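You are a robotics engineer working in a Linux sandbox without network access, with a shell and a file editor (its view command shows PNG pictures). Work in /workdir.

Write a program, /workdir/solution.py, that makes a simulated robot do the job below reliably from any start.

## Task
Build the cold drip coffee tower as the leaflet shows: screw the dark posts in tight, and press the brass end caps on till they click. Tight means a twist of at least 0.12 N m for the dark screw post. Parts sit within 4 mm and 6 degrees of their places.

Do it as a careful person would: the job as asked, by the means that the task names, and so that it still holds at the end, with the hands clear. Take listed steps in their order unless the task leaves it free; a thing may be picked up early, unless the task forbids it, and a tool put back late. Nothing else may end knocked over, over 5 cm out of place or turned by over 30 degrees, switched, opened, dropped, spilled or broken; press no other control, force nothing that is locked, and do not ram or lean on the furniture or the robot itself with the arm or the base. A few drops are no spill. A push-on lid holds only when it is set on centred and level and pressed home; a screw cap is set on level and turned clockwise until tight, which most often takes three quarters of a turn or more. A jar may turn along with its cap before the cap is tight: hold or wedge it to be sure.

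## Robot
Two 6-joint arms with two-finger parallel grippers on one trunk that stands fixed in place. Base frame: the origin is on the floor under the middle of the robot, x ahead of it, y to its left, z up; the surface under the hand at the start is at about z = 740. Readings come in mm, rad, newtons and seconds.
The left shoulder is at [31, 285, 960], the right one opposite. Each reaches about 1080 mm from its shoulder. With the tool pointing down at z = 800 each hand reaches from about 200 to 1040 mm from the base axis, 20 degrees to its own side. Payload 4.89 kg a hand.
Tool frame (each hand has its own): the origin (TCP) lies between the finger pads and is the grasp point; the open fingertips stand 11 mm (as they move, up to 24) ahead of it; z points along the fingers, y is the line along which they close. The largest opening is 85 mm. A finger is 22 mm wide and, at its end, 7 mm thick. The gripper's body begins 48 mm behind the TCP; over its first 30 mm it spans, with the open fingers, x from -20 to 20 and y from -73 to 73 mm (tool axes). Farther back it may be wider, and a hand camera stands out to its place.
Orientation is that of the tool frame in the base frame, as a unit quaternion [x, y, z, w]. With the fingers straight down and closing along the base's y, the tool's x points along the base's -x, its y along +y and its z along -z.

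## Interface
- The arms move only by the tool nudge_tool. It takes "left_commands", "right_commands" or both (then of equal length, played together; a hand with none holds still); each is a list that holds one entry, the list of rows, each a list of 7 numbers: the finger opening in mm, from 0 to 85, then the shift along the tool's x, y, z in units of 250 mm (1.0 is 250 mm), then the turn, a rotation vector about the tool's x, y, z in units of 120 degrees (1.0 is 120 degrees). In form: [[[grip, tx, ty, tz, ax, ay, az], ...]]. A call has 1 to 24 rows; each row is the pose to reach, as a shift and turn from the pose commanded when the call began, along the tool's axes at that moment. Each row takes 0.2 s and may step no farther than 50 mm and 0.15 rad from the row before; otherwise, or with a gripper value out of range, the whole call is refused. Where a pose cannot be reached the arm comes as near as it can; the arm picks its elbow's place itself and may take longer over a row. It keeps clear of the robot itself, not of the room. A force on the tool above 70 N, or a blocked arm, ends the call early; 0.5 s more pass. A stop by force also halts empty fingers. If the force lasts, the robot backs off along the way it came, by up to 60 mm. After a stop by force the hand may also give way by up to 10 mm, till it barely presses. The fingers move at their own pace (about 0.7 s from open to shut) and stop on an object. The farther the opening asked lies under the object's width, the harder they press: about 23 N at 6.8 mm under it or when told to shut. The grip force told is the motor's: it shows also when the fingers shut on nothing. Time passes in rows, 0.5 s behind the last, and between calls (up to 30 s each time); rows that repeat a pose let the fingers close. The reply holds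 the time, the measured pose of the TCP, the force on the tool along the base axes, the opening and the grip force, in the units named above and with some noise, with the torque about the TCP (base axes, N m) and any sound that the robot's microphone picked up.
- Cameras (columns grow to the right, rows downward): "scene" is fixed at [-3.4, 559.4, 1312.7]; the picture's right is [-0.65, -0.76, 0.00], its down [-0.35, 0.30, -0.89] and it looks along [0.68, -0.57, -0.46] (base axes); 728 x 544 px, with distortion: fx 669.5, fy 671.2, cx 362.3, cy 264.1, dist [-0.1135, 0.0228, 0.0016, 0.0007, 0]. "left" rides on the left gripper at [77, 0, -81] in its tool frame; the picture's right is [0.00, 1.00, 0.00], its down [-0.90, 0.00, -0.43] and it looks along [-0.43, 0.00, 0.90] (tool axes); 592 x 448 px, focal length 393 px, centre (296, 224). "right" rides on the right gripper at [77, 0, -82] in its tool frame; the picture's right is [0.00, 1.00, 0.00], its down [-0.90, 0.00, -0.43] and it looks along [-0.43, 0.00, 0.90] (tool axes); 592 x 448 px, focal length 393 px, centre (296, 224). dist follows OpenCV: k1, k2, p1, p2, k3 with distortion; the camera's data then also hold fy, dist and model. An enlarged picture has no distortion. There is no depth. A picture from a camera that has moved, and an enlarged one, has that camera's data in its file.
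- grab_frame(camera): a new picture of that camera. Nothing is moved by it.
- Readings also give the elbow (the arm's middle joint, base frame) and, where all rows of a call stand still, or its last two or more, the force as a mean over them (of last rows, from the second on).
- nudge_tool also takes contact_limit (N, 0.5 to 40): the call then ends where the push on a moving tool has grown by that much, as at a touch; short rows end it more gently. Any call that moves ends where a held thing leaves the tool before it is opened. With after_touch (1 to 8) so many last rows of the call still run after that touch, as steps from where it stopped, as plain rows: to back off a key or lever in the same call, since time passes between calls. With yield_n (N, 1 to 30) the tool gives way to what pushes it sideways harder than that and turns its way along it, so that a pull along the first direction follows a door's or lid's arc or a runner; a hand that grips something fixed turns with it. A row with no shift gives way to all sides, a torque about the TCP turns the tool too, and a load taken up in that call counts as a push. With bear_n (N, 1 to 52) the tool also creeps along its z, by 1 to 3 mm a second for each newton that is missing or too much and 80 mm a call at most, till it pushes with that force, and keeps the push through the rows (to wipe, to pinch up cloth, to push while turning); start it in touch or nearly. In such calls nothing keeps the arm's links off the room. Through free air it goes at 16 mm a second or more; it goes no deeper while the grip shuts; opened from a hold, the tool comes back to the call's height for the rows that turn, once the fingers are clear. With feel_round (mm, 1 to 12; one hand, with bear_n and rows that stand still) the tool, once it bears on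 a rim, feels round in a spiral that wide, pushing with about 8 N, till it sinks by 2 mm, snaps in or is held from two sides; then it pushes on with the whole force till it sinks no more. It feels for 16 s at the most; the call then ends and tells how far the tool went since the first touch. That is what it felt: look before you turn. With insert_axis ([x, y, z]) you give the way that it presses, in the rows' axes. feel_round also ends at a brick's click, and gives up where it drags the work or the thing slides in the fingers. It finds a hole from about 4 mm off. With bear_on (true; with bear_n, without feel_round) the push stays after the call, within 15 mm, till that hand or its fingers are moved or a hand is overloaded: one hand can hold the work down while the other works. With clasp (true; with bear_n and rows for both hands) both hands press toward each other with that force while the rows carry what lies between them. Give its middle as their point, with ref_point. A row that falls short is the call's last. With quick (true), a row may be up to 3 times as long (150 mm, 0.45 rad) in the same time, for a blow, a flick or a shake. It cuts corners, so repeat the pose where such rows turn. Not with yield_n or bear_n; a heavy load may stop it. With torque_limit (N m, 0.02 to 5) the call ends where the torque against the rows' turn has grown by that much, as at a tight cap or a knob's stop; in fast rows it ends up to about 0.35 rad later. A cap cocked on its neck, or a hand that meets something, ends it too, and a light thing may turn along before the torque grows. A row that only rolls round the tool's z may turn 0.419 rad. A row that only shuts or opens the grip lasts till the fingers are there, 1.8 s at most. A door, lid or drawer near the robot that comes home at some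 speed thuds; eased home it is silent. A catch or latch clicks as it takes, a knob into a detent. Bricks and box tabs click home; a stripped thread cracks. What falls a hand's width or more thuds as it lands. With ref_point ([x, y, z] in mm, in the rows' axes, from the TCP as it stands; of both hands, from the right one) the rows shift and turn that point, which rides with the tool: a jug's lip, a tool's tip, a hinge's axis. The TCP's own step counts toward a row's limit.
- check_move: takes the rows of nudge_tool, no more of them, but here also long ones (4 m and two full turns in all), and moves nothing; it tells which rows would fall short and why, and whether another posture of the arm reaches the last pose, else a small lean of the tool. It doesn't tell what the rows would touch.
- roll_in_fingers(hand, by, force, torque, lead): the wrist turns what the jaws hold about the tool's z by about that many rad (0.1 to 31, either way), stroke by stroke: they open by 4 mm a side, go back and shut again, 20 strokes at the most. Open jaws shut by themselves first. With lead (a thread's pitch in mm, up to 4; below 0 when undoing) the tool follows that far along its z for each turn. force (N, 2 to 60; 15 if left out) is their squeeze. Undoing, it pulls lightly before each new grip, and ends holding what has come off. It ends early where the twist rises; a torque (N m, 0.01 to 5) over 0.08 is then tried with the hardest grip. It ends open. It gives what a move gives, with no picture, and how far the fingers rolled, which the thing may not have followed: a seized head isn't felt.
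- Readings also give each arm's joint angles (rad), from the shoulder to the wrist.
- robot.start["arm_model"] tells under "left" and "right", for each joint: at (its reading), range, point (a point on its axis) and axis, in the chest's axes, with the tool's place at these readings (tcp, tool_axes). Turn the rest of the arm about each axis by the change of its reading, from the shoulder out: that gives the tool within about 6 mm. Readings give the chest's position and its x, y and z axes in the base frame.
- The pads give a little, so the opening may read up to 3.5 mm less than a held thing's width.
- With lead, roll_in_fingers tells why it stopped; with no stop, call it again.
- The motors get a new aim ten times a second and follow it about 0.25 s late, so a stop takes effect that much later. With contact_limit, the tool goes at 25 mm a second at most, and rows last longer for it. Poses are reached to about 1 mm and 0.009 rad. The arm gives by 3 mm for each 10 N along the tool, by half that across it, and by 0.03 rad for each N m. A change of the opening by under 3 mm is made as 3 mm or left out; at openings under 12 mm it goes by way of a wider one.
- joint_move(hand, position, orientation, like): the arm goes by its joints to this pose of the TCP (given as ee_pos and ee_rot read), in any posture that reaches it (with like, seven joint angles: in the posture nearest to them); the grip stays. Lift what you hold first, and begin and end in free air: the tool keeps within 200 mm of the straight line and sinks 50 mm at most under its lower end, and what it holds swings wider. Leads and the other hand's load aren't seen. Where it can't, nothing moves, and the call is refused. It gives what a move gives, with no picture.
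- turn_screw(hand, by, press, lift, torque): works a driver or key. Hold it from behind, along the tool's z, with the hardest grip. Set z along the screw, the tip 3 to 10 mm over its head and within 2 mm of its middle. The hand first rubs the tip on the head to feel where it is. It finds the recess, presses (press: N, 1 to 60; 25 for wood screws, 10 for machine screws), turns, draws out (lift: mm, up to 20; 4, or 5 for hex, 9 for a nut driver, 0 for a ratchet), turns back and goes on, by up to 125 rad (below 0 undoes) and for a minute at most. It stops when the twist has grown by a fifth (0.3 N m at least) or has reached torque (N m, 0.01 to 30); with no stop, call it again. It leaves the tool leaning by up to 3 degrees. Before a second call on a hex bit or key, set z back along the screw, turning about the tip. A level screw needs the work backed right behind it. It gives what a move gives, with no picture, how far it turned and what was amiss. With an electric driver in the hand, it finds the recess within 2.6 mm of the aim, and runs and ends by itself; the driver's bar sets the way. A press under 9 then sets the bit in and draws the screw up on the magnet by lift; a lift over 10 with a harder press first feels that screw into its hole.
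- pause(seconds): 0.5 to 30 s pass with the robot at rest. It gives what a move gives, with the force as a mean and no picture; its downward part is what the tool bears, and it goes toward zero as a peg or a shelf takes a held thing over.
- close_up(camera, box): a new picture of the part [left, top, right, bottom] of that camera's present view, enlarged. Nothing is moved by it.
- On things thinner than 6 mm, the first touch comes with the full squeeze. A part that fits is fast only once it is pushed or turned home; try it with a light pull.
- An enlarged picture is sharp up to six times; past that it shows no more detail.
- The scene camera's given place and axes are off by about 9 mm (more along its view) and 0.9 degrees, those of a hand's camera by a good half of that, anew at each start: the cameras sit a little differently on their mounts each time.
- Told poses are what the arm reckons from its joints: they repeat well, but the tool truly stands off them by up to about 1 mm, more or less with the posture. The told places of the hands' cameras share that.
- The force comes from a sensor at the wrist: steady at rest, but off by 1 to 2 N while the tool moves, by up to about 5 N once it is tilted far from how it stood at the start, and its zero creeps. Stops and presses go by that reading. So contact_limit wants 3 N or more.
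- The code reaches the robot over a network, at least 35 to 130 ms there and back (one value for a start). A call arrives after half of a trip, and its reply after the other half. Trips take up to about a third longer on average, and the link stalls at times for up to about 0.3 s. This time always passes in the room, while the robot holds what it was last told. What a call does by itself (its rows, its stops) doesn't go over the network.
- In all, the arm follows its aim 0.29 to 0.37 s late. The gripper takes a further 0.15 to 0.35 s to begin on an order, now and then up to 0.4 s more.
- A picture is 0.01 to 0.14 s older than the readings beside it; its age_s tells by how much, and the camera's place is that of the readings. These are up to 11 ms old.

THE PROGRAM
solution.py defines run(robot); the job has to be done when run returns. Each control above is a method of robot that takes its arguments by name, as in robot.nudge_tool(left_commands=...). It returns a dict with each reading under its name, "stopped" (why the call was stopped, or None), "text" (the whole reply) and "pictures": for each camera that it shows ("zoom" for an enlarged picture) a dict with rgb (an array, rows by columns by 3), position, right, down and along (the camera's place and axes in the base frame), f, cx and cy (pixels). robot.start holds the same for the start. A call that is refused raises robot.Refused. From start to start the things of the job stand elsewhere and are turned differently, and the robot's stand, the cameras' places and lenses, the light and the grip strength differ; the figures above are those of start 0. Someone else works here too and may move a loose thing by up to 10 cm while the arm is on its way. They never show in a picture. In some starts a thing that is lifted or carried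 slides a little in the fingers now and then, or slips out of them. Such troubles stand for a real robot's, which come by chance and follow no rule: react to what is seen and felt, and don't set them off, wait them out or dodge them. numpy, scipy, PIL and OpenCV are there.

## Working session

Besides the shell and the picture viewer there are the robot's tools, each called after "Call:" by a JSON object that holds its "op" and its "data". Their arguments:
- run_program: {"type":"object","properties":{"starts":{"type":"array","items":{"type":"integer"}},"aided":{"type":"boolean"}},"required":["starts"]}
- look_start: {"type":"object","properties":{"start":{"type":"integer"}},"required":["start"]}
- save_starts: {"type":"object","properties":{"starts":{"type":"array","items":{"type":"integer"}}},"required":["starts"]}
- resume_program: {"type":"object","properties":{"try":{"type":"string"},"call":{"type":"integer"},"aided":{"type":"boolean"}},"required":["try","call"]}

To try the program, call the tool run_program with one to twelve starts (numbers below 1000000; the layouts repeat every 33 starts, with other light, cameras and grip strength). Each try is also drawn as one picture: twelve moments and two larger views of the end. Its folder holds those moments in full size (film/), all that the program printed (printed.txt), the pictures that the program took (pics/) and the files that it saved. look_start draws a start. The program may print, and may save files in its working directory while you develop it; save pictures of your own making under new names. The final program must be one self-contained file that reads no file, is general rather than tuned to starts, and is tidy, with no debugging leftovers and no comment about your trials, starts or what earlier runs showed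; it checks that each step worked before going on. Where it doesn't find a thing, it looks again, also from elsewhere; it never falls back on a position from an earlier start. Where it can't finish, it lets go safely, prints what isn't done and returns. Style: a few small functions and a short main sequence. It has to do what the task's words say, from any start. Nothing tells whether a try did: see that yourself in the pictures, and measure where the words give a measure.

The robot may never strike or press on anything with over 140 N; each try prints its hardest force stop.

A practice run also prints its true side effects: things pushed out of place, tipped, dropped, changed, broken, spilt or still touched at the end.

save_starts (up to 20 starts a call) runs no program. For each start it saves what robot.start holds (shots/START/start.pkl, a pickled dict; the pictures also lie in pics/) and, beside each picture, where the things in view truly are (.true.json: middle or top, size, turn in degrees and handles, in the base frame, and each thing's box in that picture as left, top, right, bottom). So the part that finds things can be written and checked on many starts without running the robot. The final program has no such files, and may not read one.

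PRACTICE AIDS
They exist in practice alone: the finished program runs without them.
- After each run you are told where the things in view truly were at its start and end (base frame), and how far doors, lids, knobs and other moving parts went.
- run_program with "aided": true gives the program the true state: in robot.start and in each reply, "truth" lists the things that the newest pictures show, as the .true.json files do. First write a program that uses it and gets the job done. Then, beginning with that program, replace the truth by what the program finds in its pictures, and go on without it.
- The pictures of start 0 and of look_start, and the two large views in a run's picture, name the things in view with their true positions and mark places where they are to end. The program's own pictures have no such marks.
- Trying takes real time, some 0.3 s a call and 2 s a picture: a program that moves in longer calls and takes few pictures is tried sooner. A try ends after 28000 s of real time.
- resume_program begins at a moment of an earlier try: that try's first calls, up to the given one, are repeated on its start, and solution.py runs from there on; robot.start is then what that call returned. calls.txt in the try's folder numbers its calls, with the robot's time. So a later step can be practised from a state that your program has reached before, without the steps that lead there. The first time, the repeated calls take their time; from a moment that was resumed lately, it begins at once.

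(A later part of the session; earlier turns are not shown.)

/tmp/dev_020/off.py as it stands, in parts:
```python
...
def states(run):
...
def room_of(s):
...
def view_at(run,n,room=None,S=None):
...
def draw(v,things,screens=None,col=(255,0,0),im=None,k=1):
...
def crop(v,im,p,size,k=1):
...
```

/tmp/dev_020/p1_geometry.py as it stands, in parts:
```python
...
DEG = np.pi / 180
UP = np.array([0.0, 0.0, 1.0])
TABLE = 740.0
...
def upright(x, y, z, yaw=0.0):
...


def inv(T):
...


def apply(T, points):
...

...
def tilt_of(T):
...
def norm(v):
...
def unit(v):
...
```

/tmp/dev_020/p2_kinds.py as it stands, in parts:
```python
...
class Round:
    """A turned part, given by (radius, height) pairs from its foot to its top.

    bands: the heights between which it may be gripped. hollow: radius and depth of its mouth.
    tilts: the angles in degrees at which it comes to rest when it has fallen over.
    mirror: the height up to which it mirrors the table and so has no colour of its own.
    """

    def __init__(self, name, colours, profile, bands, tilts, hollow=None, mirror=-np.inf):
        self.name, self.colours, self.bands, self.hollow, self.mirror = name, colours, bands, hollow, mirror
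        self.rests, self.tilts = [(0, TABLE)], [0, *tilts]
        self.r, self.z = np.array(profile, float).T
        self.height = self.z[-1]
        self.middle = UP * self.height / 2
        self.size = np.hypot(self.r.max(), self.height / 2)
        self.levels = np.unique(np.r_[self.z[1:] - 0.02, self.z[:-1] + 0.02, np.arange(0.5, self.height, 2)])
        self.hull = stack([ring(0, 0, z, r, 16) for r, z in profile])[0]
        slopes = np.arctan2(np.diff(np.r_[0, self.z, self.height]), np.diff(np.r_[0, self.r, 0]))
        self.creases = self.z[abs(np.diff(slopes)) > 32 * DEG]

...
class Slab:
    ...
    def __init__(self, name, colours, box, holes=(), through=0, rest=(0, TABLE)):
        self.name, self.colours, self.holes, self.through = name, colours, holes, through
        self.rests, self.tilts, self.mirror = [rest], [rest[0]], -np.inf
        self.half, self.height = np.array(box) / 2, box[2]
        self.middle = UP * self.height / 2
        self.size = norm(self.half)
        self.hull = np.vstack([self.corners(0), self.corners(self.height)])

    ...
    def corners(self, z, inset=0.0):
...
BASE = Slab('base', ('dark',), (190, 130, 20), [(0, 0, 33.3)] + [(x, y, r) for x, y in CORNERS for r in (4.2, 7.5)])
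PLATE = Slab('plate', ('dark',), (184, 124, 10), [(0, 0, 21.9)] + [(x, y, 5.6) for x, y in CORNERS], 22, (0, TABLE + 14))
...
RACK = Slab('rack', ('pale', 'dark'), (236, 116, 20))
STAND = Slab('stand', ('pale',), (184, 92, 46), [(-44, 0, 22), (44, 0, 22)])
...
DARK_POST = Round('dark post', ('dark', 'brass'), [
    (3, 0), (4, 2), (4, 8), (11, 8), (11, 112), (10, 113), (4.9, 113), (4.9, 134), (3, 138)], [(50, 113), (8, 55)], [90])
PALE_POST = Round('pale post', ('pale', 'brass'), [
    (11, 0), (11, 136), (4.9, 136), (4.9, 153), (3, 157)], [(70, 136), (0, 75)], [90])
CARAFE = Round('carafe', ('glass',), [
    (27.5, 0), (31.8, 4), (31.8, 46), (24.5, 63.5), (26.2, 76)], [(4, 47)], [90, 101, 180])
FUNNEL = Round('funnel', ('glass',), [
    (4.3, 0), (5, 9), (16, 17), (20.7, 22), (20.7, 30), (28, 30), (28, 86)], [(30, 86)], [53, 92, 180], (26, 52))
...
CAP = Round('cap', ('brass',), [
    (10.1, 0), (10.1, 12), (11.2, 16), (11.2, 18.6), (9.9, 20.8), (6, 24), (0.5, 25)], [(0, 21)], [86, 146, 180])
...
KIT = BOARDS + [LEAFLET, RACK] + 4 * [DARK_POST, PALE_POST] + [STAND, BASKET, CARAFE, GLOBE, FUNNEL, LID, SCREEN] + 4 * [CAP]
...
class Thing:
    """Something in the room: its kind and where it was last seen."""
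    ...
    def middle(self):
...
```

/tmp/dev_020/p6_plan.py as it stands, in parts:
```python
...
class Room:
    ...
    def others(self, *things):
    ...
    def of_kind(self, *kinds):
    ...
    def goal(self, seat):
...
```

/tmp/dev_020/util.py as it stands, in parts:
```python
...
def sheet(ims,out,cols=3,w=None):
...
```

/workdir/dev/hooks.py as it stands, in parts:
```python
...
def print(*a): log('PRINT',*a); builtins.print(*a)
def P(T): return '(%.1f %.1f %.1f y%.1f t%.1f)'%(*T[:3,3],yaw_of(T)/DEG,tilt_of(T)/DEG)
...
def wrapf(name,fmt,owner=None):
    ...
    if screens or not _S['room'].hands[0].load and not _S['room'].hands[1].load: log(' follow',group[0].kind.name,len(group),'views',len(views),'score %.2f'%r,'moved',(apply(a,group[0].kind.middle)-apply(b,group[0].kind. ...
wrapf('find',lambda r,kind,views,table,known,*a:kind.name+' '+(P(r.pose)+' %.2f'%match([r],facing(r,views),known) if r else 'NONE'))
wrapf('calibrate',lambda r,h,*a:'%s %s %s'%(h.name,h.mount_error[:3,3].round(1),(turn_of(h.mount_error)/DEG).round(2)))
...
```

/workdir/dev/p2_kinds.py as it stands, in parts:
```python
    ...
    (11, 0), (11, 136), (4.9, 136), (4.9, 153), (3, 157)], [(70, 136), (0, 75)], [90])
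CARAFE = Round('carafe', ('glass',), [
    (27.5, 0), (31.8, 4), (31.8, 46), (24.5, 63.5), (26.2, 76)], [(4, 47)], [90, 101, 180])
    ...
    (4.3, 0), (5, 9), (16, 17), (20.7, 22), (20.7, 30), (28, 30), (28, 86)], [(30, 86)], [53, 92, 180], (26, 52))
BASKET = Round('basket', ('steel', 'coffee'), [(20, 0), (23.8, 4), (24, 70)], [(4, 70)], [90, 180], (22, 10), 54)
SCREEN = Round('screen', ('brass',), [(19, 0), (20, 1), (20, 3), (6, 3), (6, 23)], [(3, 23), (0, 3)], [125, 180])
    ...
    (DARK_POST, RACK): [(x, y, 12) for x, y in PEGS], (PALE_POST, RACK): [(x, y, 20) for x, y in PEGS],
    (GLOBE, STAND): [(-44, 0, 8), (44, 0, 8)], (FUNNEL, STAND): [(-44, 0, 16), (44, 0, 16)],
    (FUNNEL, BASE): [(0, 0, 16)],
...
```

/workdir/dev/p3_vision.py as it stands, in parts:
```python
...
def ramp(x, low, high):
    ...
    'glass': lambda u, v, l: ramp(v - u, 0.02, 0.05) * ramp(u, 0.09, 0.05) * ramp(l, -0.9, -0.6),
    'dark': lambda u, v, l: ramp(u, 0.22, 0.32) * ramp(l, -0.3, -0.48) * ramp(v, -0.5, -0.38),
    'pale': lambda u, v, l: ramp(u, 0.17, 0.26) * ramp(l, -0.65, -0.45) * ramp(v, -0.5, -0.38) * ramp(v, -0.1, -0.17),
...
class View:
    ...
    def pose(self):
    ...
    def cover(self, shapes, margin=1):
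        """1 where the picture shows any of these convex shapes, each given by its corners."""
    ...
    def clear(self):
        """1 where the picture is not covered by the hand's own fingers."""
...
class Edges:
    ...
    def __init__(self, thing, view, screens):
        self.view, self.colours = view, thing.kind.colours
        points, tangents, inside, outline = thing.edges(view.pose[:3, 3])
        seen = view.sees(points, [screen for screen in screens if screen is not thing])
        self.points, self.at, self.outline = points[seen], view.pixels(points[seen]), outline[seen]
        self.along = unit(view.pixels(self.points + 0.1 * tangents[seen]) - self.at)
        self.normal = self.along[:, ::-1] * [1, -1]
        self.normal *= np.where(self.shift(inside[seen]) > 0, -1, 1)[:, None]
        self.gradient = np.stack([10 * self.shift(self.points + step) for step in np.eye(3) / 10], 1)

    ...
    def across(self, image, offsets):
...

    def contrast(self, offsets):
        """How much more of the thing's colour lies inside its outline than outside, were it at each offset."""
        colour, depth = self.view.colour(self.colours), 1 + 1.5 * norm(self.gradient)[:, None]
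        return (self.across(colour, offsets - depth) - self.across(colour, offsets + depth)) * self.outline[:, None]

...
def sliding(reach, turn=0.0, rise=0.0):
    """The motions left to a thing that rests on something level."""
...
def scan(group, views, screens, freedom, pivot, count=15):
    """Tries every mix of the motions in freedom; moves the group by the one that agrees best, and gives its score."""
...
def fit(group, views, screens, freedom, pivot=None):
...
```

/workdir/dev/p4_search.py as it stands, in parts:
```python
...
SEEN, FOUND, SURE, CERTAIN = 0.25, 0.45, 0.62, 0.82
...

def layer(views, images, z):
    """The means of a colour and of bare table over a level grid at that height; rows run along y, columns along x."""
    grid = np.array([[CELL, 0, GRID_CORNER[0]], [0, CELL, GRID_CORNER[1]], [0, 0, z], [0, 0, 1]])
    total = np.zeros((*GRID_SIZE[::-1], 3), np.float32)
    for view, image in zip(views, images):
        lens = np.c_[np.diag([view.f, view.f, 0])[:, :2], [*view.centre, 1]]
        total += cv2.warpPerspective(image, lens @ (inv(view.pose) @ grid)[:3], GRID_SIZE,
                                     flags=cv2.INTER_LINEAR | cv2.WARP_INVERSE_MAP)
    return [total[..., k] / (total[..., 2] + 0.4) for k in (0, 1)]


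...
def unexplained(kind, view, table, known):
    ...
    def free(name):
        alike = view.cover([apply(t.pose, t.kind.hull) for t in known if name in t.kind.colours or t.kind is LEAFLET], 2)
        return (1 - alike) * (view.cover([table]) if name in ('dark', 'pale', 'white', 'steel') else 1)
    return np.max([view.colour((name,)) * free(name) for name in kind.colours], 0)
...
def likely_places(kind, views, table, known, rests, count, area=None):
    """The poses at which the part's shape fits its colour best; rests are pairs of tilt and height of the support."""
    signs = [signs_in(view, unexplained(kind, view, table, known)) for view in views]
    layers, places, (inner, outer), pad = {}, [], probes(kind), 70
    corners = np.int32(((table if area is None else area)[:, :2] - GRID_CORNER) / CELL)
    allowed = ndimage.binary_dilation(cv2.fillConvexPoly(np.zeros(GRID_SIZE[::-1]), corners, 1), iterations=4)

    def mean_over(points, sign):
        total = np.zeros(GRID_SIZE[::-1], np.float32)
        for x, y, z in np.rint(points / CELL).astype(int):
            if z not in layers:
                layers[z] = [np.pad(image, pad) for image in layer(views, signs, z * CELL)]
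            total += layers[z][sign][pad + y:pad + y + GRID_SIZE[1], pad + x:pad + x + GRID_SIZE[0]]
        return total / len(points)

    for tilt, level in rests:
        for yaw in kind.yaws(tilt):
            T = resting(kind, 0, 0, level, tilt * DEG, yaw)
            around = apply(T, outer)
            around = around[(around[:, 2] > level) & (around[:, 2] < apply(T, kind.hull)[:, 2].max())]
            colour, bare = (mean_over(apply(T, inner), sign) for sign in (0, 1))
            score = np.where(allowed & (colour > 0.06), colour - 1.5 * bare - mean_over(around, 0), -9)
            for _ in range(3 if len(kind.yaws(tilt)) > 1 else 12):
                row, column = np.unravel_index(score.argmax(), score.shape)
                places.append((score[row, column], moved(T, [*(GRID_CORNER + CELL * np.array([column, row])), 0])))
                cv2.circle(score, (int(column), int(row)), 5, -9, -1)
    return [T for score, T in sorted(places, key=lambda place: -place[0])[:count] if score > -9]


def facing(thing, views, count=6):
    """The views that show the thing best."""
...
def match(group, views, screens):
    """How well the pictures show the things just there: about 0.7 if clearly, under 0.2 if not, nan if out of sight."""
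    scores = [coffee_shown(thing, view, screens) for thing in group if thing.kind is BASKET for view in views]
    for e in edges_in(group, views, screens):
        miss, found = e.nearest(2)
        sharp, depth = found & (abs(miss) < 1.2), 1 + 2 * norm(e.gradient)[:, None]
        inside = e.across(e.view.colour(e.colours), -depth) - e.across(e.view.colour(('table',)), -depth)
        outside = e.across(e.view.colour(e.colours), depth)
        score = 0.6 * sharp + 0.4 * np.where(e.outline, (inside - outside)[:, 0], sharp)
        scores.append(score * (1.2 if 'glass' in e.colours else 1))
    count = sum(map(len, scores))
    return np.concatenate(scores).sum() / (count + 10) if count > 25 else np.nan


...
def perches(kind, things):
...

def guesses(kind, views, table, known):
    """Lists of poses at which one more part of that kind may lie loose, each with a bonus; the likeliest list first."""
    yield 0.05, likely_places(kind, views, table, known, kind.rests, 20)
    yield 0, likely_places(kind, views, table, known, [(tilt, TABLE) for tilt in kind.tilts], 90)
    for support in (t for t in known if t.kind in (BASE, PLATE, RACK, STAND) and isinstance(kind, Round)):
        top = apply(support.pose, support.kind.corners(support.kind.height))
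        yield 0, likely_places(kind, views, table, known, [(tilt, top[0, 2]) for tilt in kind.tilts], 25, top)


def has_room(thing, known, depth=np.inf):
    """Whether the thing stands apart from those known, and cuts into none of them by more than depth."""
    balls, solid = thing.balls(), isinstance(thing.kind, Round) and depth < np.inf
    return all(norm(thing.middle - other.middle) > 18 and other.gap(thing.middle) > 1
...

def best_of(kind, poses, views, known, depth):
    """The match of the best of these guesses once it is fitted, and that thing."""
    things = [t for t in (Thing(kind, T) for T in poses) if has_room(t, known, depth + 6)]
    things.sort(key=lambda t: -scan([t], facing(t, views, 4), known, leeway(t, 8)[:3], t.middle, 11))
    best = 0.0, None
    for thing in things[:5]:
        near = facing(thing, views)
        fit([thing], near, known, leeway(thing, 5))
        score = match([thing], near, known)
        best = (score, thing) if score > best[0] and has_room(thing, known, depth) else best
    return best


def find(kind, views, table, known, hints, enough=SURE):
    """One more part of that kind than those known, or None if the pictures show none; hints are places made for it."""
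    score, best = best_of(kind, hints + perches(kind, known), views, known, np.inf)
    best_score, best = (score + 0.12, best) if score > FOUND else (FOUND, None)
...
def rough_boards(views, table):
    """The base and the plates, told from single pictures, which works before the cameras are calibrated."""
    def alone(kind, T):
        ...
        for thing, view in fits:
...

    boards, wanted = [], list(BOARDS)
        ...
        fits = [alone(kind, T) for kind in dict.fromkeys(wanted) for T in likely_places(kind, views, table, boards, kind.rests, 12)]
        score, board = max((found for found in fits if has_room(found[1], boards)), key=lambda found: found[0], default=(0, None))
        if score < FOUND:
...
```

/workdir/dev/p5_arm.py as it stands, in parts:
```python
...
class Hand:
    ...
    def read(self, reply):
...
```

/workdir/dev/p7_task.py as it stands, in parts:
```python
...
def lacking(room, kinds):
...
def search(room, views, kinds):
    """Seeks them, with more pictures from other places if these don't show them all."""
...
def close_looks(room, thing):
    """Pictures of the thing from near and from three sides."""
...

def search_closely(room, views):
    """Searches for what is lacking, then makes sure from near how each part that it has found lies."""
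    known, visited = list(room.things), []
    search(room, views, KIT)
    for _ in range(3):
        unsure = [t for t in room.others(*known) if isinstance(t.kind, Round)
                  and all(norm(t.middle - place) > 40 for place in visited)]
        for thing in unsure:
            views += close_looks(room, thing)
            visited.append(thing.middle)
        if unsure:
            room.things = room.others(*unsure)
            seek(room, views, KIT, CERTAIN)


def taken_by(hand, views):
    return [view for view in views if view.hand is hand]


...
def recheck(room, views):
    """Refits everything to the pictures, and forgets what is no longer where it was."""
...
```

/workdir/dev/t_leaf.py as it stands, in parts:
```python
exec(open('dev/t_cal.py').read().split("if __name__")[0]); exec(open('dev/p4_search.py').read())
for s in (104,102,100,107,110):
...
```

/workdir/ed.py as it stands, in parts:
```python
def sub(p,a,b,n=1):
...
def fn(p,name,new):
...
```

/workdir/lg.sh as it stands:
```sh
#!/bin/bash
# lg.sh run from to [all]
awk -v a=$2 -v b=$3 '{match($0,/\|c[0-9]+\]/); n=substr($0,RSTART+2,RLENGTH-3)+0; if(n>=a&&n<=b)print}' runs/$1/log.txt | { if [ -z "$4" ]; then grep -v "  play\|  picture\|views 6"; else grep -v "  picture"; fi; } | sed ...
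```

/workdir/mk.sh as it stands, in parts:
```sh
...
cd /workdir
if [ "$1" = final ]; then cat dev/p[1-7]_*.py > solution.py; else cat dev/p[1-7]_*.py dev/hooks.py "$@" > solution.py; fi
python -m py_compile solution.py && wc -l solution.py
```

View /workdir/pics/v.png

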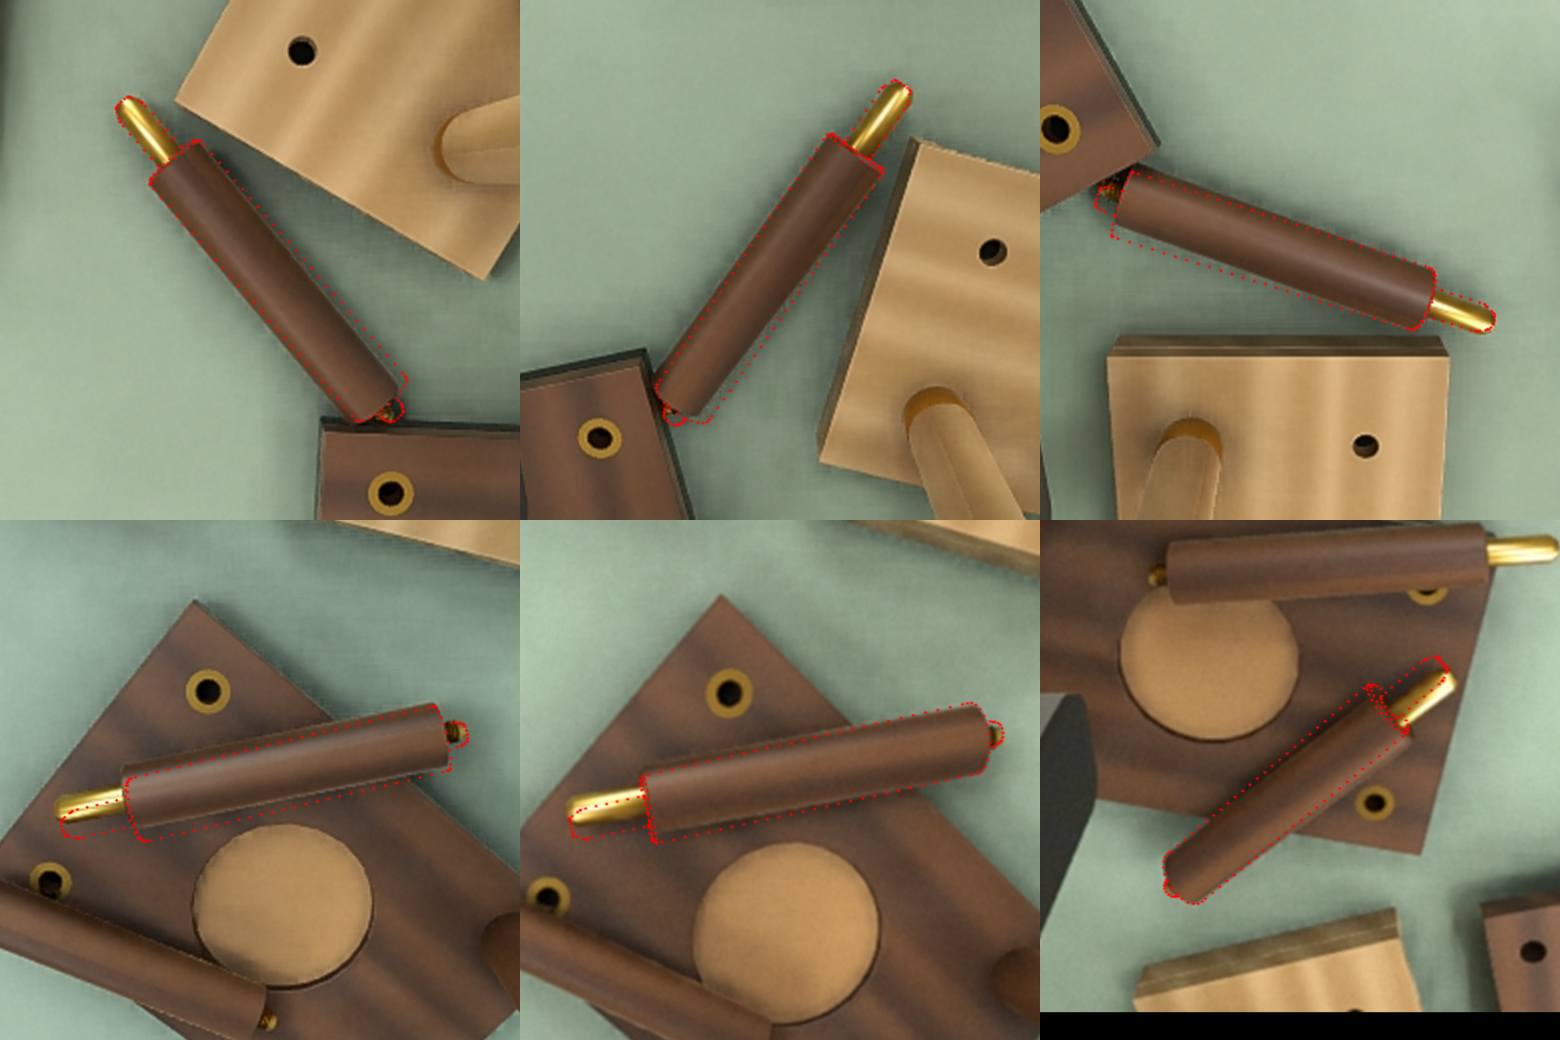

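```bash
cd /workdir && ./lg.sh 021_start3 60 84 | head -8; ./lg.sh 021_start3 425 434; cat > dev/t_b.py <<'E'
exec(open('/workdir/dev/off.py').read())
ims=[]
run='runs/021_start3'; S=states(run); room=room_of(S[433][1]); room,v=view_at(run,433,room,S); ims.append(draw(v,room.of_kind(FUNNEL,STAND),room.things))
for run,n,p in (('021_start3',640,(844,-136,918)),('021_start16',214,(669,167,761))):
    run='runs/'+run; S=states(run); ns=[k for k in sorted(S) if k<=n][-18:]; room=room_of(S[n][1]); V=[view_at(run,k,room,S)[1] for k in ns]
    for v in facing(Thing(CAP,pose(p)),V,3): ims.append(cv2.resize(crop(v,draw(v,[]),np.array(p,float),110),(448,448)))
ims[0]=ims[0][:,72:520]
sheet(ims,'pics/v.png',4,448)
E
python dev/t_b.py
```

```text
c63] find globe (845.9 -368.5 748.0 y61.1 t0.0) 0.71 
c63] best_plan funnel NONE 6.2s
c63] in_the_way funnel 7.5s
c63] best_plan funnel cost 1.3 right w56 hc0.0 from (943.5 10.7 740.0 y0.0 t0.0) pick (940.5 9.0 809.3 y30 t30) lift 35 place (888.2 -287.1 825.3 y-74 t30) drop 65 stroke 0.0 
c67] follow funnel 1 0.86 moved [-0.1 1.2 0. ] (943.4 11.9 740.0 y0.0 t0.0) TRUE[-0.4 0.1 0. ] t0
c76] inspect_load funnel slid 0.0 nominal TRUE[-0.6 1.3 -1.5] t1 
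c80] lower high 2.8 
c82] set_aside funnel True 2.0s
c426] lower high -0.3 
c429] follow base 5 0.58 moved [-0.5 -0.3 0. ] [ 0. 0. -0.1] (828.4 -83.3 740.0 y14.3 t0.0) TRUE[0.6 0.3 0. ] t0
c429] follow plate 1 0.85 moved [-0.3 -0.3 0. ] (828.7 -83.3 865.0 y14.4 t0.0) TRUE[0.3 0.3 0. ] t0
c429] install DONE plate (828.7 -83.3 865.0 y14.4 t0.0) 1.7s
c429] best_plan funnel cost 0.4 right w56 hc0.0 from (888.7 -290.4 756.0 y61.0 t0.0) pick (888.7 -290.4 819.2 y-74 t15) lift 65 place (828.4 -83.4 908.2 y-46 t15) drop 55 stro
c433] follow funnel 1 0.42 moved [ 2.1 -4.3 0. ] (890.8 -294.7 756.0 y61.0 t0.0) TRUE[-1.8 4.7 2. ] t0
c433] PRINT Trouble: the funnel is not where it was.
```

View /workdir/pics/v.png

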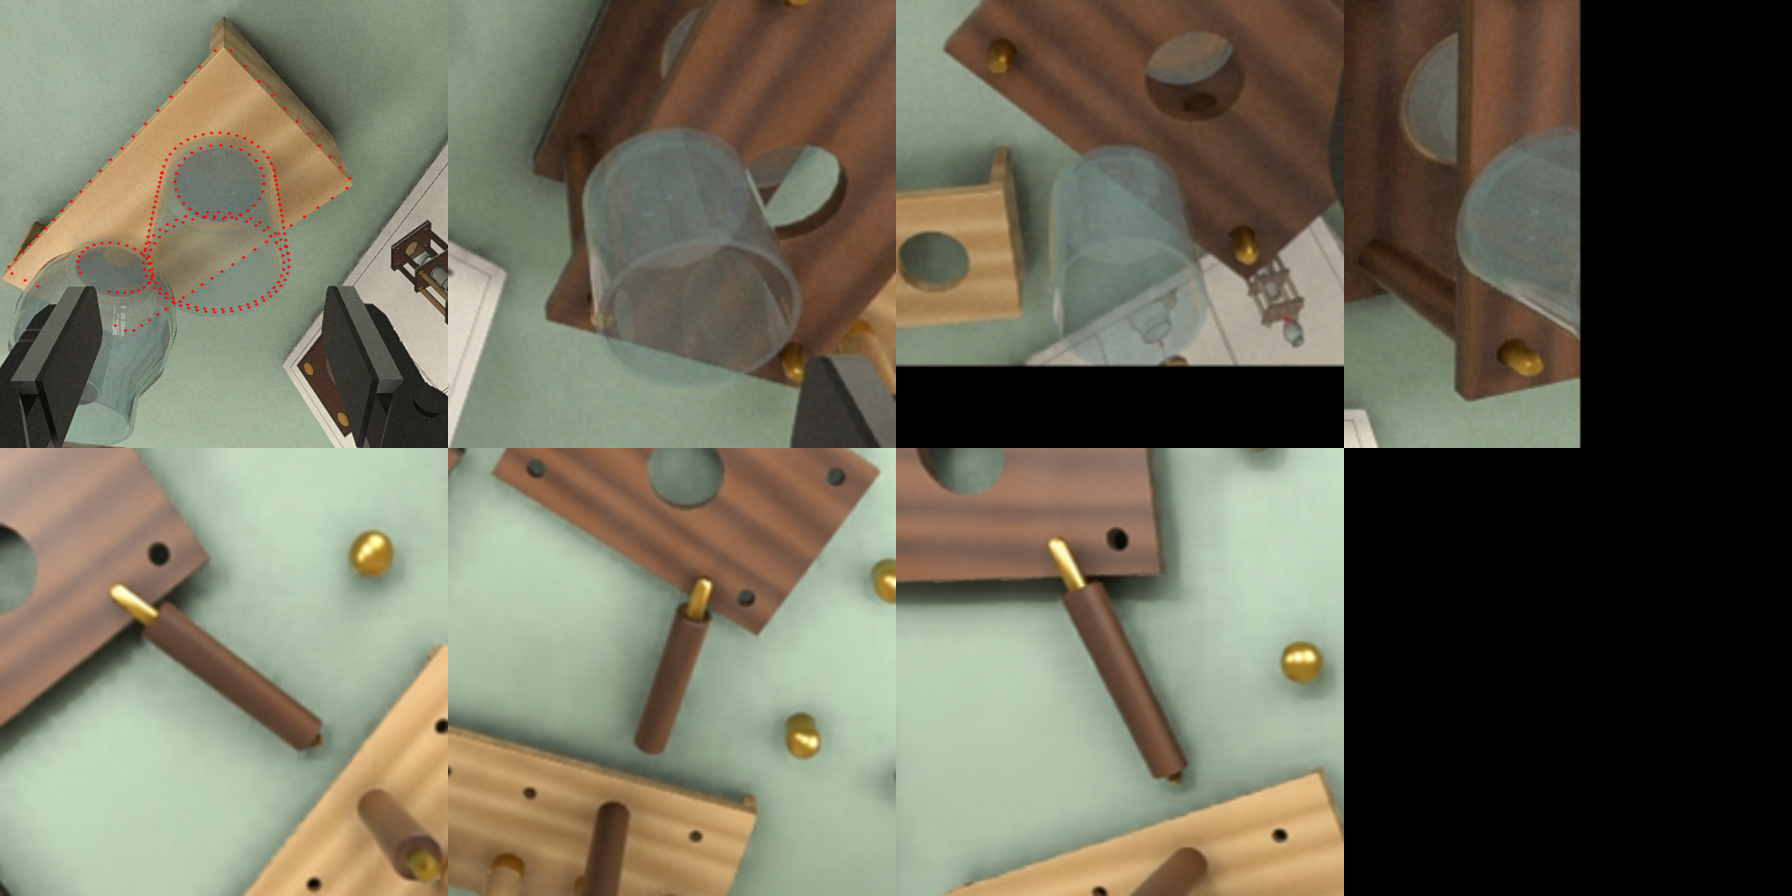

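```bash
cd /workdir && cat > dev/t_b.py <<'E'
exec(open('/workdir/dev/off.py').read())
def stats(run,n,thing,last=18):
    run='runs/'+run; S=states(run); ns=[k for k in sorted(S) if k<=n][-last:]; room=room_of(S[n][1]); V=[view_at(run,k,room,S)[1] for k in ns]
    t=thing(room)
    for v in facing(t,V,3):
        u,vv,l=cv2.split(v.chroma-v.hand.table_tint); l=l-np.percentile(l[np.hypot(u,vv)<.03],60)
        wood=v.cover([apply(b.pose,b.kind.corners(b.kind.height,4)) for b in room.of_kind(BASE,PLATE)],0)*v.clear()
        g=cv2.erode(v.cover([apply(t.pose,t.kind.hull)],0),np.ones((7,7)))
        for name,m in (('glass/wood',g*wood>0),('wood',(wood*(1-v.cover([apply(t.pose,t.kind.hull)],4)))>0)):
            if m.sum()>50: print(run[-10:],v.n,name,*[np.percentile(x[m],[5,50,95]).round(2) for x in (u,vv,l)])
stats('021_start3',640,lambda r:Thing(FUNNEL,upright(844,-136,875)))
stats('020_start22',456,lambda r:r.of_kind(CARAFE)[0],1)
stats('020_start14',349,lambda r:r.of_kind(FUNNEL)[0],1)
stats('020_start31',422,lambda r:r.of_kind(FUNNEL)[0],1)
stats('020_start20',56,lambda r:r.of_kind(FUNNEL)[0],26)
E
python dev/t_b.py
```

```text
021_start3 621 glass/wood [0.   0.11 0.21] [-0.03  0.05  0.09] [-0.62 -0.43 -0.31]
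021_start3 621 wood [0.27 0.42 0.47] [-0.24 -0.14 -0.04] [-1.27 -0.74 -0.55]
021_start3 611 glass/wood [-0.    0.03  0.09] [0.07 0.09 0.1 ] [-0.57 -0.4  -0.33]
021_start3 611 wood [0.27 0.4  0.46] [-0.21 -0.11  0.01] [-1.14 -0.81 -0.59]
021_start3 619 glass/wood [-0.01  0.04  0.11] [0.03 0.07 0.09] [-0.44 -0.38 -0.27]
021_start3 619 wood [0.17 0.41 0.48] [-0.34 -0.14 -0.01] [-1.31 -0.87 -0.52]
20_start22 456 glass/wood [0.08 0.25 0.33] [-0.16 -0.07  0.04] [-0.61 -0.43 -0.35]
20_start22 456 wood [0.28 0.37 0.55] [-0.36 -0.08  0.02] [-1.57 -0.95 -0.52]
20_start14 349 glass/wood [-0.04  0.03  0.36] [-0.08  0.09  0.11] [-0.74 -0.2  -0.04]
20_start14 349 wood [0.33 0.38 0.44] [-0.34 -0.1  -0.04] [-0.95 -0.75 -0.59]
20_start31 422 glass/wood [-0.    0.08  0.19] [0.01 0.06 0.1 ] [-0.61 -0.39 -0.21]
20_start31 422 wood [0.37 0.42 0.46] [-0.23 -0.14 -0.07] [-0.95 -0.74 -0.59]
20_start20 9 glass/wood [0.14 0.18 0.34] [-0.23 -0.04  0.03] [-0.32 -0.21 -0.15]
20_start20 9 wood [0.15 0.38 0.45] [-0.18 -0.07  0.02] [-0.9  -0.63 -0.43]
20_start20 28 glass/wood [0.07 0.12 0.26] [-0.07  0.02  0.08] [-0.58 -0.43 -0.26]
20_start20 28 wood [0.22 0.39 0.44] [-0.18 -0.09 -0.01] [-0.92 -0.71 -0.5 ]
20_start20 26 glass/wood [0.06 0.13 0.22] [-0.03  0.03  0.06] [-0.59 -0.4  -0.25]
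20_start20 26 wood [0.36 0.42 0.46] [-0.2  -0.14 -0.07] [-1.05 -0.83 -0.64]
```

```bash
cd /workdir && cat > /tmp/e.py <<'E'
import sys; sys.path.insert(0,'/workdir')
from ed import *
sub('p2_kinds.py',"('glass',), [","('glass', 'haze'), [",3)
sub('p2_kinds.py',"('steel', 'coffee')","('steel', 'coffee', 'haze')")
sub('p2_kinds.py',"(FUNNEL, STAND): [(-44, 0, 16), (44, 0, 16)]","(FUNNEL, STAND): [(-44, 0, 18), (44, 0, 18)]")
sub('p3_vision.py',"""    'dark': lambda""","""    'haze': lambda u, v, l: ramp(u, 0.24, 0.18) * ramp(v, 0.01, 0.04) * ramp(abs(l + 0.45), 0.35, 0.25),     # glass before wood
    'dark': lambda""")
sub('p4_search.py',"(view.cover([table]) if name in ('dark', 'pale', 'white', 'steel') else 1)","(1 if name in ('glass', 'brass', 'coffee') else view.cover([table]))")
fn('p4_search.py','leeway','''
def leeway(thing, reach, rise=3.0):
    """The small motions by which a resting thing may differ from a guess."""
    if isinstance(thing.kind, Slab):
        return sliding(reach * max(1, thing.kind.size / 100), 7 * DEG)
    if abs(thing.pose[2, 2]) > 0.99:
        return sliding(reach)
    return np.vstack([sliding(reach, 12 * DEG), sliding(0, rise=rise), [0, 0, 0, *unit(np.cross(UP, thing.pose[:3, 2])) * 1.5 * rise * DEG]])
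''')
fn('p4_search.py','best_of','''
def best_of(kind, poses, views, known, depth):
    """The match of the best of these guesses once it is fitted, and that thing."""
    things = [t for t in (Thing(kind, T) for T in poses) if has_room(t, known, depth + 6)]
    things.sort(key=lambda t: -scan([t], facing(t, views, 4), known, leeway(t, 8)[:3], t.middle, 11))
    best = 0.0, None
    for thing in things[:5]:
        near = facing(thing, views)
        for _ in range(2 * (len(leeway(thing, 5)) > 3)):
            scan([thing], near, known, leeway(thing, 5, 8)[3:], thing.middle)
            fit([thing], near, known, leeway(thing, 5))
        fit([thing], near, known, leeway(thing, 5))
        score = match([thing], near, known)
        best = (score, thing) if score > best[0] and has_room(thing, known, depth) else best
    return best
''')
fn('p4_search.py','guesses','''
def guesses(kind, views, table, known):
    """Lists of poses at which one more part of that kind may lie loose, each with a bonus; the likeliest list first."""
    yield 0.05, likely_places(kind, views, table, known, kind.rests, 20)
    yield 0, likely_places(kind, views, table, known, [(tilt, TABLE) for tilt in kind.tilts], 90)
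    if isinstance(kind, Round):
        for support in (t for t in known if t.kind in (BASE, PLATE, RACK, STAND)):
            top = apply(support.pose, support.kind.corners(support.kind.height))
            yield 0, likely_places(kind, views, table, known, [(tilt, top[0, 2]) for tilt in kind.tilts], 25, top)
        for level in (TABLE, TABLE + 20):
            yield -0.05, likely_places(kind, views, table, known, [(tilt, level) for tilt in range(15, 180, 15)], 60)
''')
fn('p4_search.py','find','''
def find(kind, views, table, known, hints, least=FOUND, enough=SURE):
    """One more part of that kind than those known, or None if the pictures show none; hints are places made for it."""
    score, best = best_of(kind, hints + perches(kind, known), views, known, np.inf)
    best_score, best = (score + 0.14, best) if score > FOUND else (least, None)
    for bonus, poses in guesses(kind, views, table, known) if best_score < enough else ():
        score, thing = best_of(kind, poses, views, known, 4)
        best_score, best = (score + bonus, thing) if score + bonus > best_score else (best_score, best)
        if best_score > enough:
            break
    return best
''')
fn('p7_task.py','seek','''
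def seek(room, views, kinds, **standards):
    """Finds in these pictures the things that are not known yet."""
    hints = [room.goal(seat) for seat in room.seats if room.of_kind(BASE) and seat.part not in room.things]
    for kind in lacking(room, kinds):
        thing = find(kind, views, room.table, room.things, hints[:1], **standards)
        room.things += [thing] if thing else []
''')
fn('p7_task.py','search_closely','''
def search_closely(room, views):
    """Searches for what is lacking, and makes sure from near of each part that it finds or suspects."""
    known, visited = list(room.things), []
    search(room, views, KIT)
    for _ in range(4):
        sure = list(room.things)
        seek(room, views, KIT, least=SEEN)
        unsure = [t for t in room.others(*known) if isinstance(t.kind, Round)
                  and all(norm(t.middle - place) > 40 for place in visited)]
        for thing in unsure:
            views += close_looks(room, thing)
            visited.append(thing.middle)
        room.things = [t for t in sure if t not in unsure]
        if not unsure:
            break
        seek(room, views, KIT, enough=CERTAIN)
''')
sub('hooks.py',"wrapf('find',lambda r,kind,views,table,known,*a:","wrapf('find',lambda r,kind,views,table,known,*a,**k:")
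E
python /tmp/e.py; cat > dev/t_find.py <<'E'
# t_find.py run:first:last ... : re-run the search on the recorded pictures first..last, with the world as at 'first'
exec(open('/workdir/dev/off.py').read())
for a in sys.argv[1:]:
    r,n0,n1,*drop=a.split(':'); run='runs/'+r; S=states(run); ns=[k for k in sorted(S) if int(n0)<=k<=int(n1)]; room=room_of(S[ns[0]][1]); V=[view_at(run,k,room,S)[1] for k in ns]
    room.things=[t for t in room.things if t.kind.name not in drop]
    recheck(room,V); known=list(room.things); t0=time.time()
    seek(room,V,KIT,enough=CERTAIN if len(ns)%18 else SURE)
    print(a,len(V),[(t.kind.name,t.middle.round().tolist(),P(t.pose)[-14:],'%.2f'%match([t],facing(t,V),room.things)) for t in room.others(*known)],'lack',[k.name for k in lacking(room,KIT)],'%.0fs'%(time.time()-t0),flush=True)
E
(python dev/t_find.py 021_start9:251:288 021_start9:251:297 021_start13:372:409 021_start13:372:430 > /tmp/a.txt 2>&1 &  python dev/t_find.py 021_start16:176:214 021_start3:603:640 020_start7:551:589 > /tmp/b.txt 2>&1; wait); cat /tmp/a.txt /tmp/b.txt
```

```text
021_start9:251:288 18 [('dark post', [764.0, 150.0, 752.0], ' y-28.8 t90.1)', '0.74')] lack [] 9s
021_start9:251:297 21 [('dark post', [764.0, 150.0, 751.0], '2 y19.4 t90.0)', '0.82')] lack [] 46s
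021_start13:372:409 18 [('dark post', [773.0, 49.0, 772.0], 'y-151.2 t87.3)', '0.52'), ('dark post', [733.0, -27.0, 770.0], ' y-10.6 t90.3)', '0.60'), ('globe', [774.0, -305.0, 811.0], '0 y-88.8 t0.0)', '0.62')] lack [] 57s
021_start13:372:430 27 [('dark post', [771.0, 52.0, 771.0], 'y-154.1 t89.3)', '0.51'), ('dark post', [733.0, -27.0, 769.0], ' y-10.5 t90.6)', '0.47')] lack [] 67s
021_start16:176:214 18 [('dark post', [683.0, 172.0, 759.0], 'y-161.0 t98.4)', '0.65'), ('globe', [749.0, -402.0, 811.0], '0 y-80.8 t0.0)', '0.63')] lack [] 9s
Traceback (most recent call last):
  File "/workdir/dev/t_find.py", line 7, in <module>
    seek(room,V,KIT,enough=CERTAIN if len(ns)%18 else SURE)
    ~~~~^^^^^^^^^^^^^^^^^^^^^^^^^^^^^^^^^^^^^^^^^^^^^^^^^^^
  File "/workdir/dev/p7_task.py", line 26, in seek
    thing = find(kind, views, room.table, room.things, hints[:1], **standards)
  File "/workdir/dev/p4_search.py", line 173, in find
    score, thing = best_of(kind, poses, views, known, 4)
                   ~~~~~~~^^^^^^^^^^^^^^^^^^^^^^^^^^^^^^
  File "/workdir/dev/p4_search.py", line 160, in best_of
    scan([thing], near, known, leeway(thing, 5, 8)[3:], thing.middle)
    ~~~~^^^^^^^^^^^^^^^^^^^^^^^^^^^^^^^^^^^^^^^^^^^^^^^^^^^^^^^^^^^^^
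  File "/workdir/dev/p3_vision.py", line 189, in scan
    mixes = np.stack(np.meshgrid(*[np.linspace(-1, 1, count)] * len(freedom)), -1).reshape(-1, len(freedom))
            ~~~~~~~~^^^^^^^^^^^^^^^^^^^^^^^^^^^^^^^^^^^^^^^^^^^^^^^^^^^^^^^^^^^^^^
ValueError: need at least one array to stack
```

```bash
cd /workdir && cat > /tmp/e.py <<'E'
import sys; sys.path.insert(0,'/workdir')
from ed import *
fn('p4_search.py','leeway','''
def leeway(thing, reach, rise=3.0):
    """The small motions by which a resting thing may differ from a guess."""
    if isinstance(thing.kind, Slab):
        return sliding(reach * max(1, thing.kind.size / 100), 7 * DEG)
    if abs(thing.pose[2, 2]) > 0.99:
        return sliding(reach)
    tipping = np.r_[0, 0, 0, unit(np.cross(UP, thing.pose[:3, 2])) * 1.5 * rise * DEG]
    return np.vstack([sliding(reach, 12 * DEG), sliding(0, rise=rise), tipping])


def settle(thing, views, screens):
    """Fits a rough guess to several pictures; a thing that is not upright may also be propped on something."""
    for _ in range(2):
        propped = leeway(thing, 5, rise=8)[3:]
        if len(propped):
            scan([thing], views, screens, propped, thing.middle)
            fit([thing], views, screens, leeway(thing, 5))
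    fit([thing], views, screens, leeway(thing, 5))
''')
sub('p4_search.py','''        for _ in range(2 * (len(leeway(thing, 5)) > 3)):
            scan([thing], near, known, leeway(thing, 5, 8)[3:], thing.middle)
            fit([thing], near, known, leeway(thing, 5))
        fit([thing], near, known, leeway(thing, 5))
''','''        settle(thing, near, known)
''')
E
python /tmp/e.py; cat > dev/t_b.py <<'E'
exec(open('/workdir/dev/off.py').read())
run='runs/021_start13'; S=states(run); room=room_of(S[412][1]); V=[view_at(run,n,room,S)[1] for n in sorted(S) if 372<=n<=430]; ims=[]
for t in [t for t in room.of_kind(DARK_POST) if tilt_of(t.pose)>1]:
    N=facing(t,V); print([v.n for v in N])
    for k in range(3):
        settle(t,N,room.things); print(t.middle.round(1),t.pose[:3,2].round(3),'%.2f'%match([t],N,room.things),['%.2f'%match([t],[v],room.things) for v in N])
    for v in N[:4]: ims.append(crop(v,draw(v,[t],room.things,k=2),t.middle,120,2))
sheet(ims,'pics/v.png',4,400)
E
python dev/t_b.py
```

```text
[416, 414, 412, 380, 419, 399]
[772.7  49.5 769.1] [-0.877 -0.481 -0.009] 0.45 ['0.49', '0.44', '0.41', '0.44', '0.33', '0.43']
[772.8  49.4 769.4] [-0.876 -0.483 -0.005] 0.45 ['0.48', '0.42', '0.44', '0.46', '0.32', '0.42']
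[772.7  49.5 769.3] [-0.877 -0.481 -0.006] 0.45 ['0.49', '0.44', '0.43', '0.45', '0.32', '0.42']
[421, 423, 419, 399, 416, 414]
[733.2 -27.2 768.6] [-0.983  0.182 -0.009] 0.47 ['0.42', '0.53', '0.34', '0.58', '0.31', '0.46']
[733.2 -27.2 768.6] [-0.983  0.182 -0.009] 0.47 ['0.43', '0.52', '0.35', '0.58', '0.31', '0.46']
[733.2 -27.2 768.6] [-0.983  0.183 -0.009] 0.47 ['0.42', '0.52', '0.35', '0.59', '0.31', '0.46']
```

View /workdir/pics/v.png

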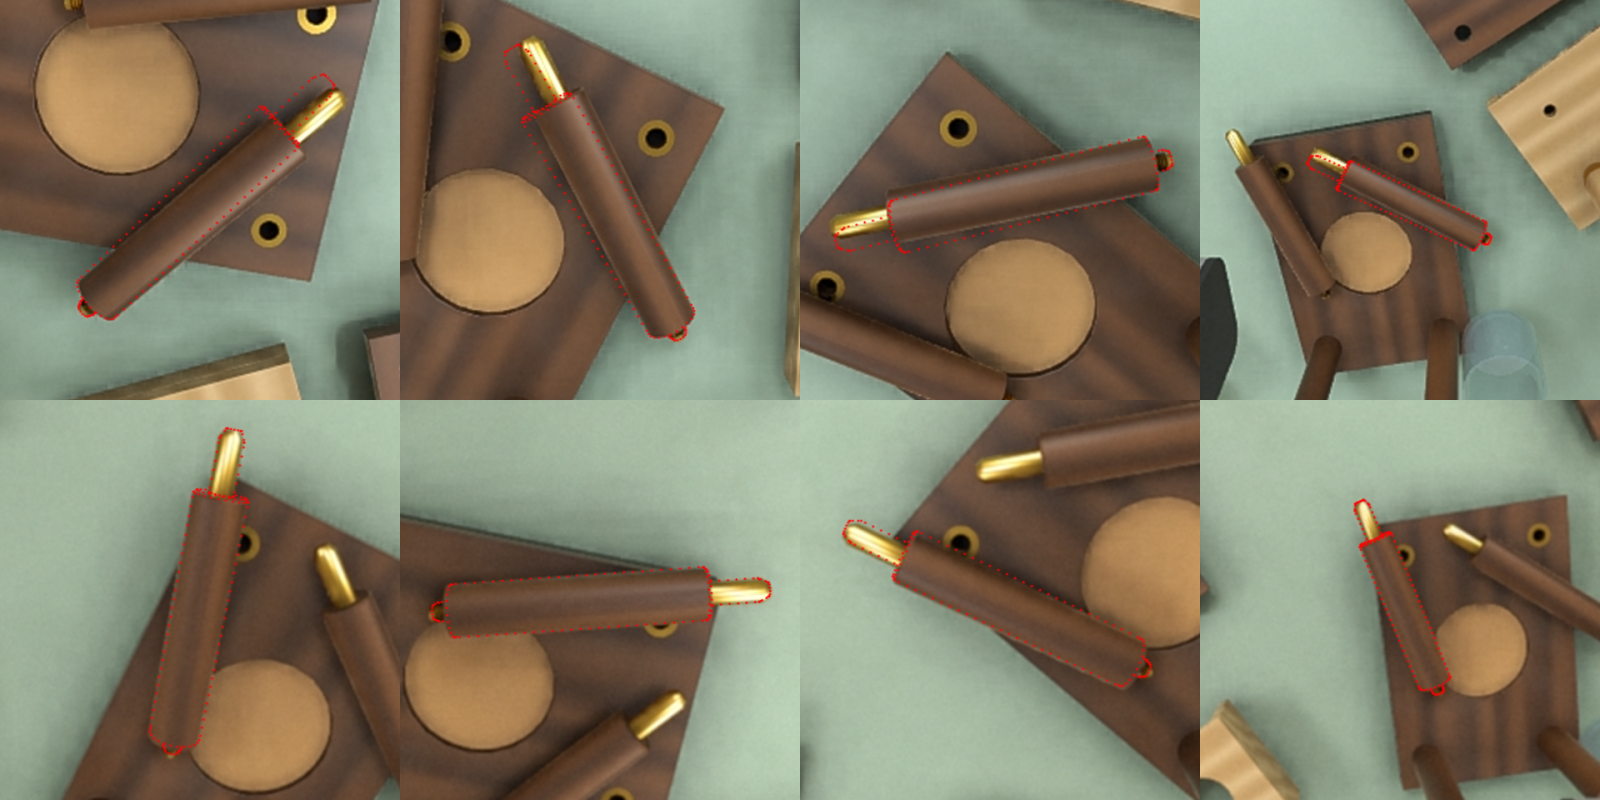

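```bash
cd /workdir && cat > /tmp/e.py <<'E'
import sys; sys.path.insert(0,'/workdir')
from ed import *
sub('p2_kinds.py','''    mirror: the height up to which it mirrors the table and so has no colour of its own.
''','''    mirror: the height up to which it mirrors the table and so has no colour of its own.
    pin: the height from which it is a brass pin.
''')
sub('p2_kinds.py','''hollow=None, mirror=-np.inf):
        self.name, self.colours, self.bands, self.hollow, self.mirror = name, colours, bands, hollow, mirror
''','''hollow=None, mirror=-np.inf, pin=np.inf):
        self.name, self.colours, self.bands, self.hollow, self.mirror, self.pin = name, colours, bands, hollow, mirror, pin
''')
sub('p2_kinds.py',"self.rests, self.tilts, self.mirror = [rest], [rest[0]], -np.inf","self.rests, self.tilts, self.mirror, self.pin = [rest], [rest[0]], -np.inf, np.inf")
sub('p2_kinds.py',"[(50, 113), (8, 55)], [90])","[(50, 113), (8, 55)], [90], pin=113)")
sub('p2_kinds.py',"[(70, 136), (0, 75)], [90])","[(70, 136), (0, 75)], [90], pin=136)")
sub('p3_vision.py','''        self.along = unit(''','''        self.on_pin = apply(inv(thing.pose), self.points)[:, 2:] > thing.kind.pin + 1
        self.along = unit(''')
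fn('p3_vision.py','contrast','''
    def own_colour(self, offsets):
        """How much of the thing's colour the picture has at each offset."""
        colour = self.across(self.view.colour(self.colours), offsets)
        return np.where(self.on_pin, self.across(self.view.colour(('brass',)), offsets), colour) if self.on_pin.any() else colour

    def contrast(self, offsets):
        """How much more of it lies inside the outline than outside, were that at each offset."""
        depth = 1 + 1.5 * norm(self.gradient)[:, None]
        return (self.own_colour(offsets - depth) - self.own_colour(offsets + depth)) * self.outline[:, None]
''')
sub('p4_search.py','''        inside = e.across(e.view.colour(e.colours), -depth) - e.across(e.view.colour(('table',)), -depth)
        outside = e.across(e.view.colour(e.colours), depth)
        score = 0.6 * sharp + 0.4 * np.where(e.outline, (inside - outside)[:, 0], sharp)
''','''        contrast = e.own_colour(-depth) - e.across(e.view.colour(('table',)), -depth) - e.own_colour(depth)
        score = 0.6 * sharp + 0.4 * np.where(e.outline, contrast[:, 0], sharp)
''')
fn('p4_search.py','settle','''
def settled(guess, views, screens):
    """The match of a rough guess once it is fitted, and that thing; what is not upright may also be propped on something."""
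    fits = [guess]
    fit(fits, views, screens, leeway(guess, 5))
    while len(fits) < 3 and len(leeway(fits[-1], 5)) > 3:
        thing = copy(fits[-1])
        scan([thing], views, screens, leeway(thing, 5, rise=8)[3:], thing.middle)
        fit([thing], views, screens, leeway(thing, 5))
        fits.append(thing)
    return max(((np.nan_to_num(match([thing], views, screens)), thing) for thing in fits), key=score_of)
''')
fn('p4_search.py','best_of','''
def best_of(kind, poses, views, known, depth):
    """The match of the best of these guesses once it is fitted, and that thing."""
    things = [t for t in (Thing(kind, T) for T in poses) if has_room(t, known, depth + 6)]
    things.sort(key=lambda t: -scan([t], facing(t, views, 4), known, leeway(t, 8)[:3], t.middle, 11))
    fits = [settled(thing, facing(thing, views), known) for thing in things[:5]]
    return max((found for found in fits if has_room(found[1], known, depth)), key=score_of, default=(0, None))
''')
sub('p4_search.py','''def layer(views''','''def score_of(found):
    return found[0]


def layer(views''')
sub('p4_search.py',"key=lambda found: found[0], default","key=score_of, default")
sub('p4_search.py',"sorted(places, key=lambda place: -place[0])","sorted(places, key=score_of, reverse=True)")
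E
python /tmp/e.py; (python dev/t_find.py 021_start9:251:297 021_start13:372:409 021_start13:372:430 > /tmp/a.txt 2>&1 &  python dev/t_find.py 021_start16:176:214 021_start3:603:640 020_start7:551:589 > /tmp/b.txt 2>&1; wait); cat /tmp/a.txt /tmp/b.txt
```

```text
021_start9:251:297 21 [('dark post', [764.0, 150.0, 751.0], ' y-37.0 t90.0)', '0.82')] lack [] 48s
021_start13:372:409 18 [('dark post', [772.0, 52.0, 770.0], 'y-159.3 t89.2)', '0.61'), ('dark post', [733.0, -27.0, 770.0], ' y-10.6 t90.3)', '0.61'), ('globe', [774.0, -305.0, 811.0], '0 y-88.8 t0.0)', '0.62')] lack [] 57s
021_start13:372:430 27 [('dark post', [771.0, 52.0, 771.0], 'y-153.1 t89.4)', '0.58'), ('dark post', [733.0, -27.0, 770.0], '1 y-4.4 t91.7)', '0.48')] lack [] 66s
021_start16:176:214 18 [('dark post', [683.0, 172.0, 759.0], 'y-161.5 t98.7)', '0.65'), ('globe', [749.0, -402.0, 811.0], '0 y-80.8 t0.0)', '0.63')] lack [] 8s
021_start3:603:640 18 [('globe', [846.0, -369.0, 811.0], '.0 y61.0 t0.0)', '0.62')] lack ['funnel'] 29s
020_start7:551:589 18 [('cap', [684.0, 412.0, 752.0], '0.0 y0.0 t0.0)', '0.63')] lack [] 1s
```

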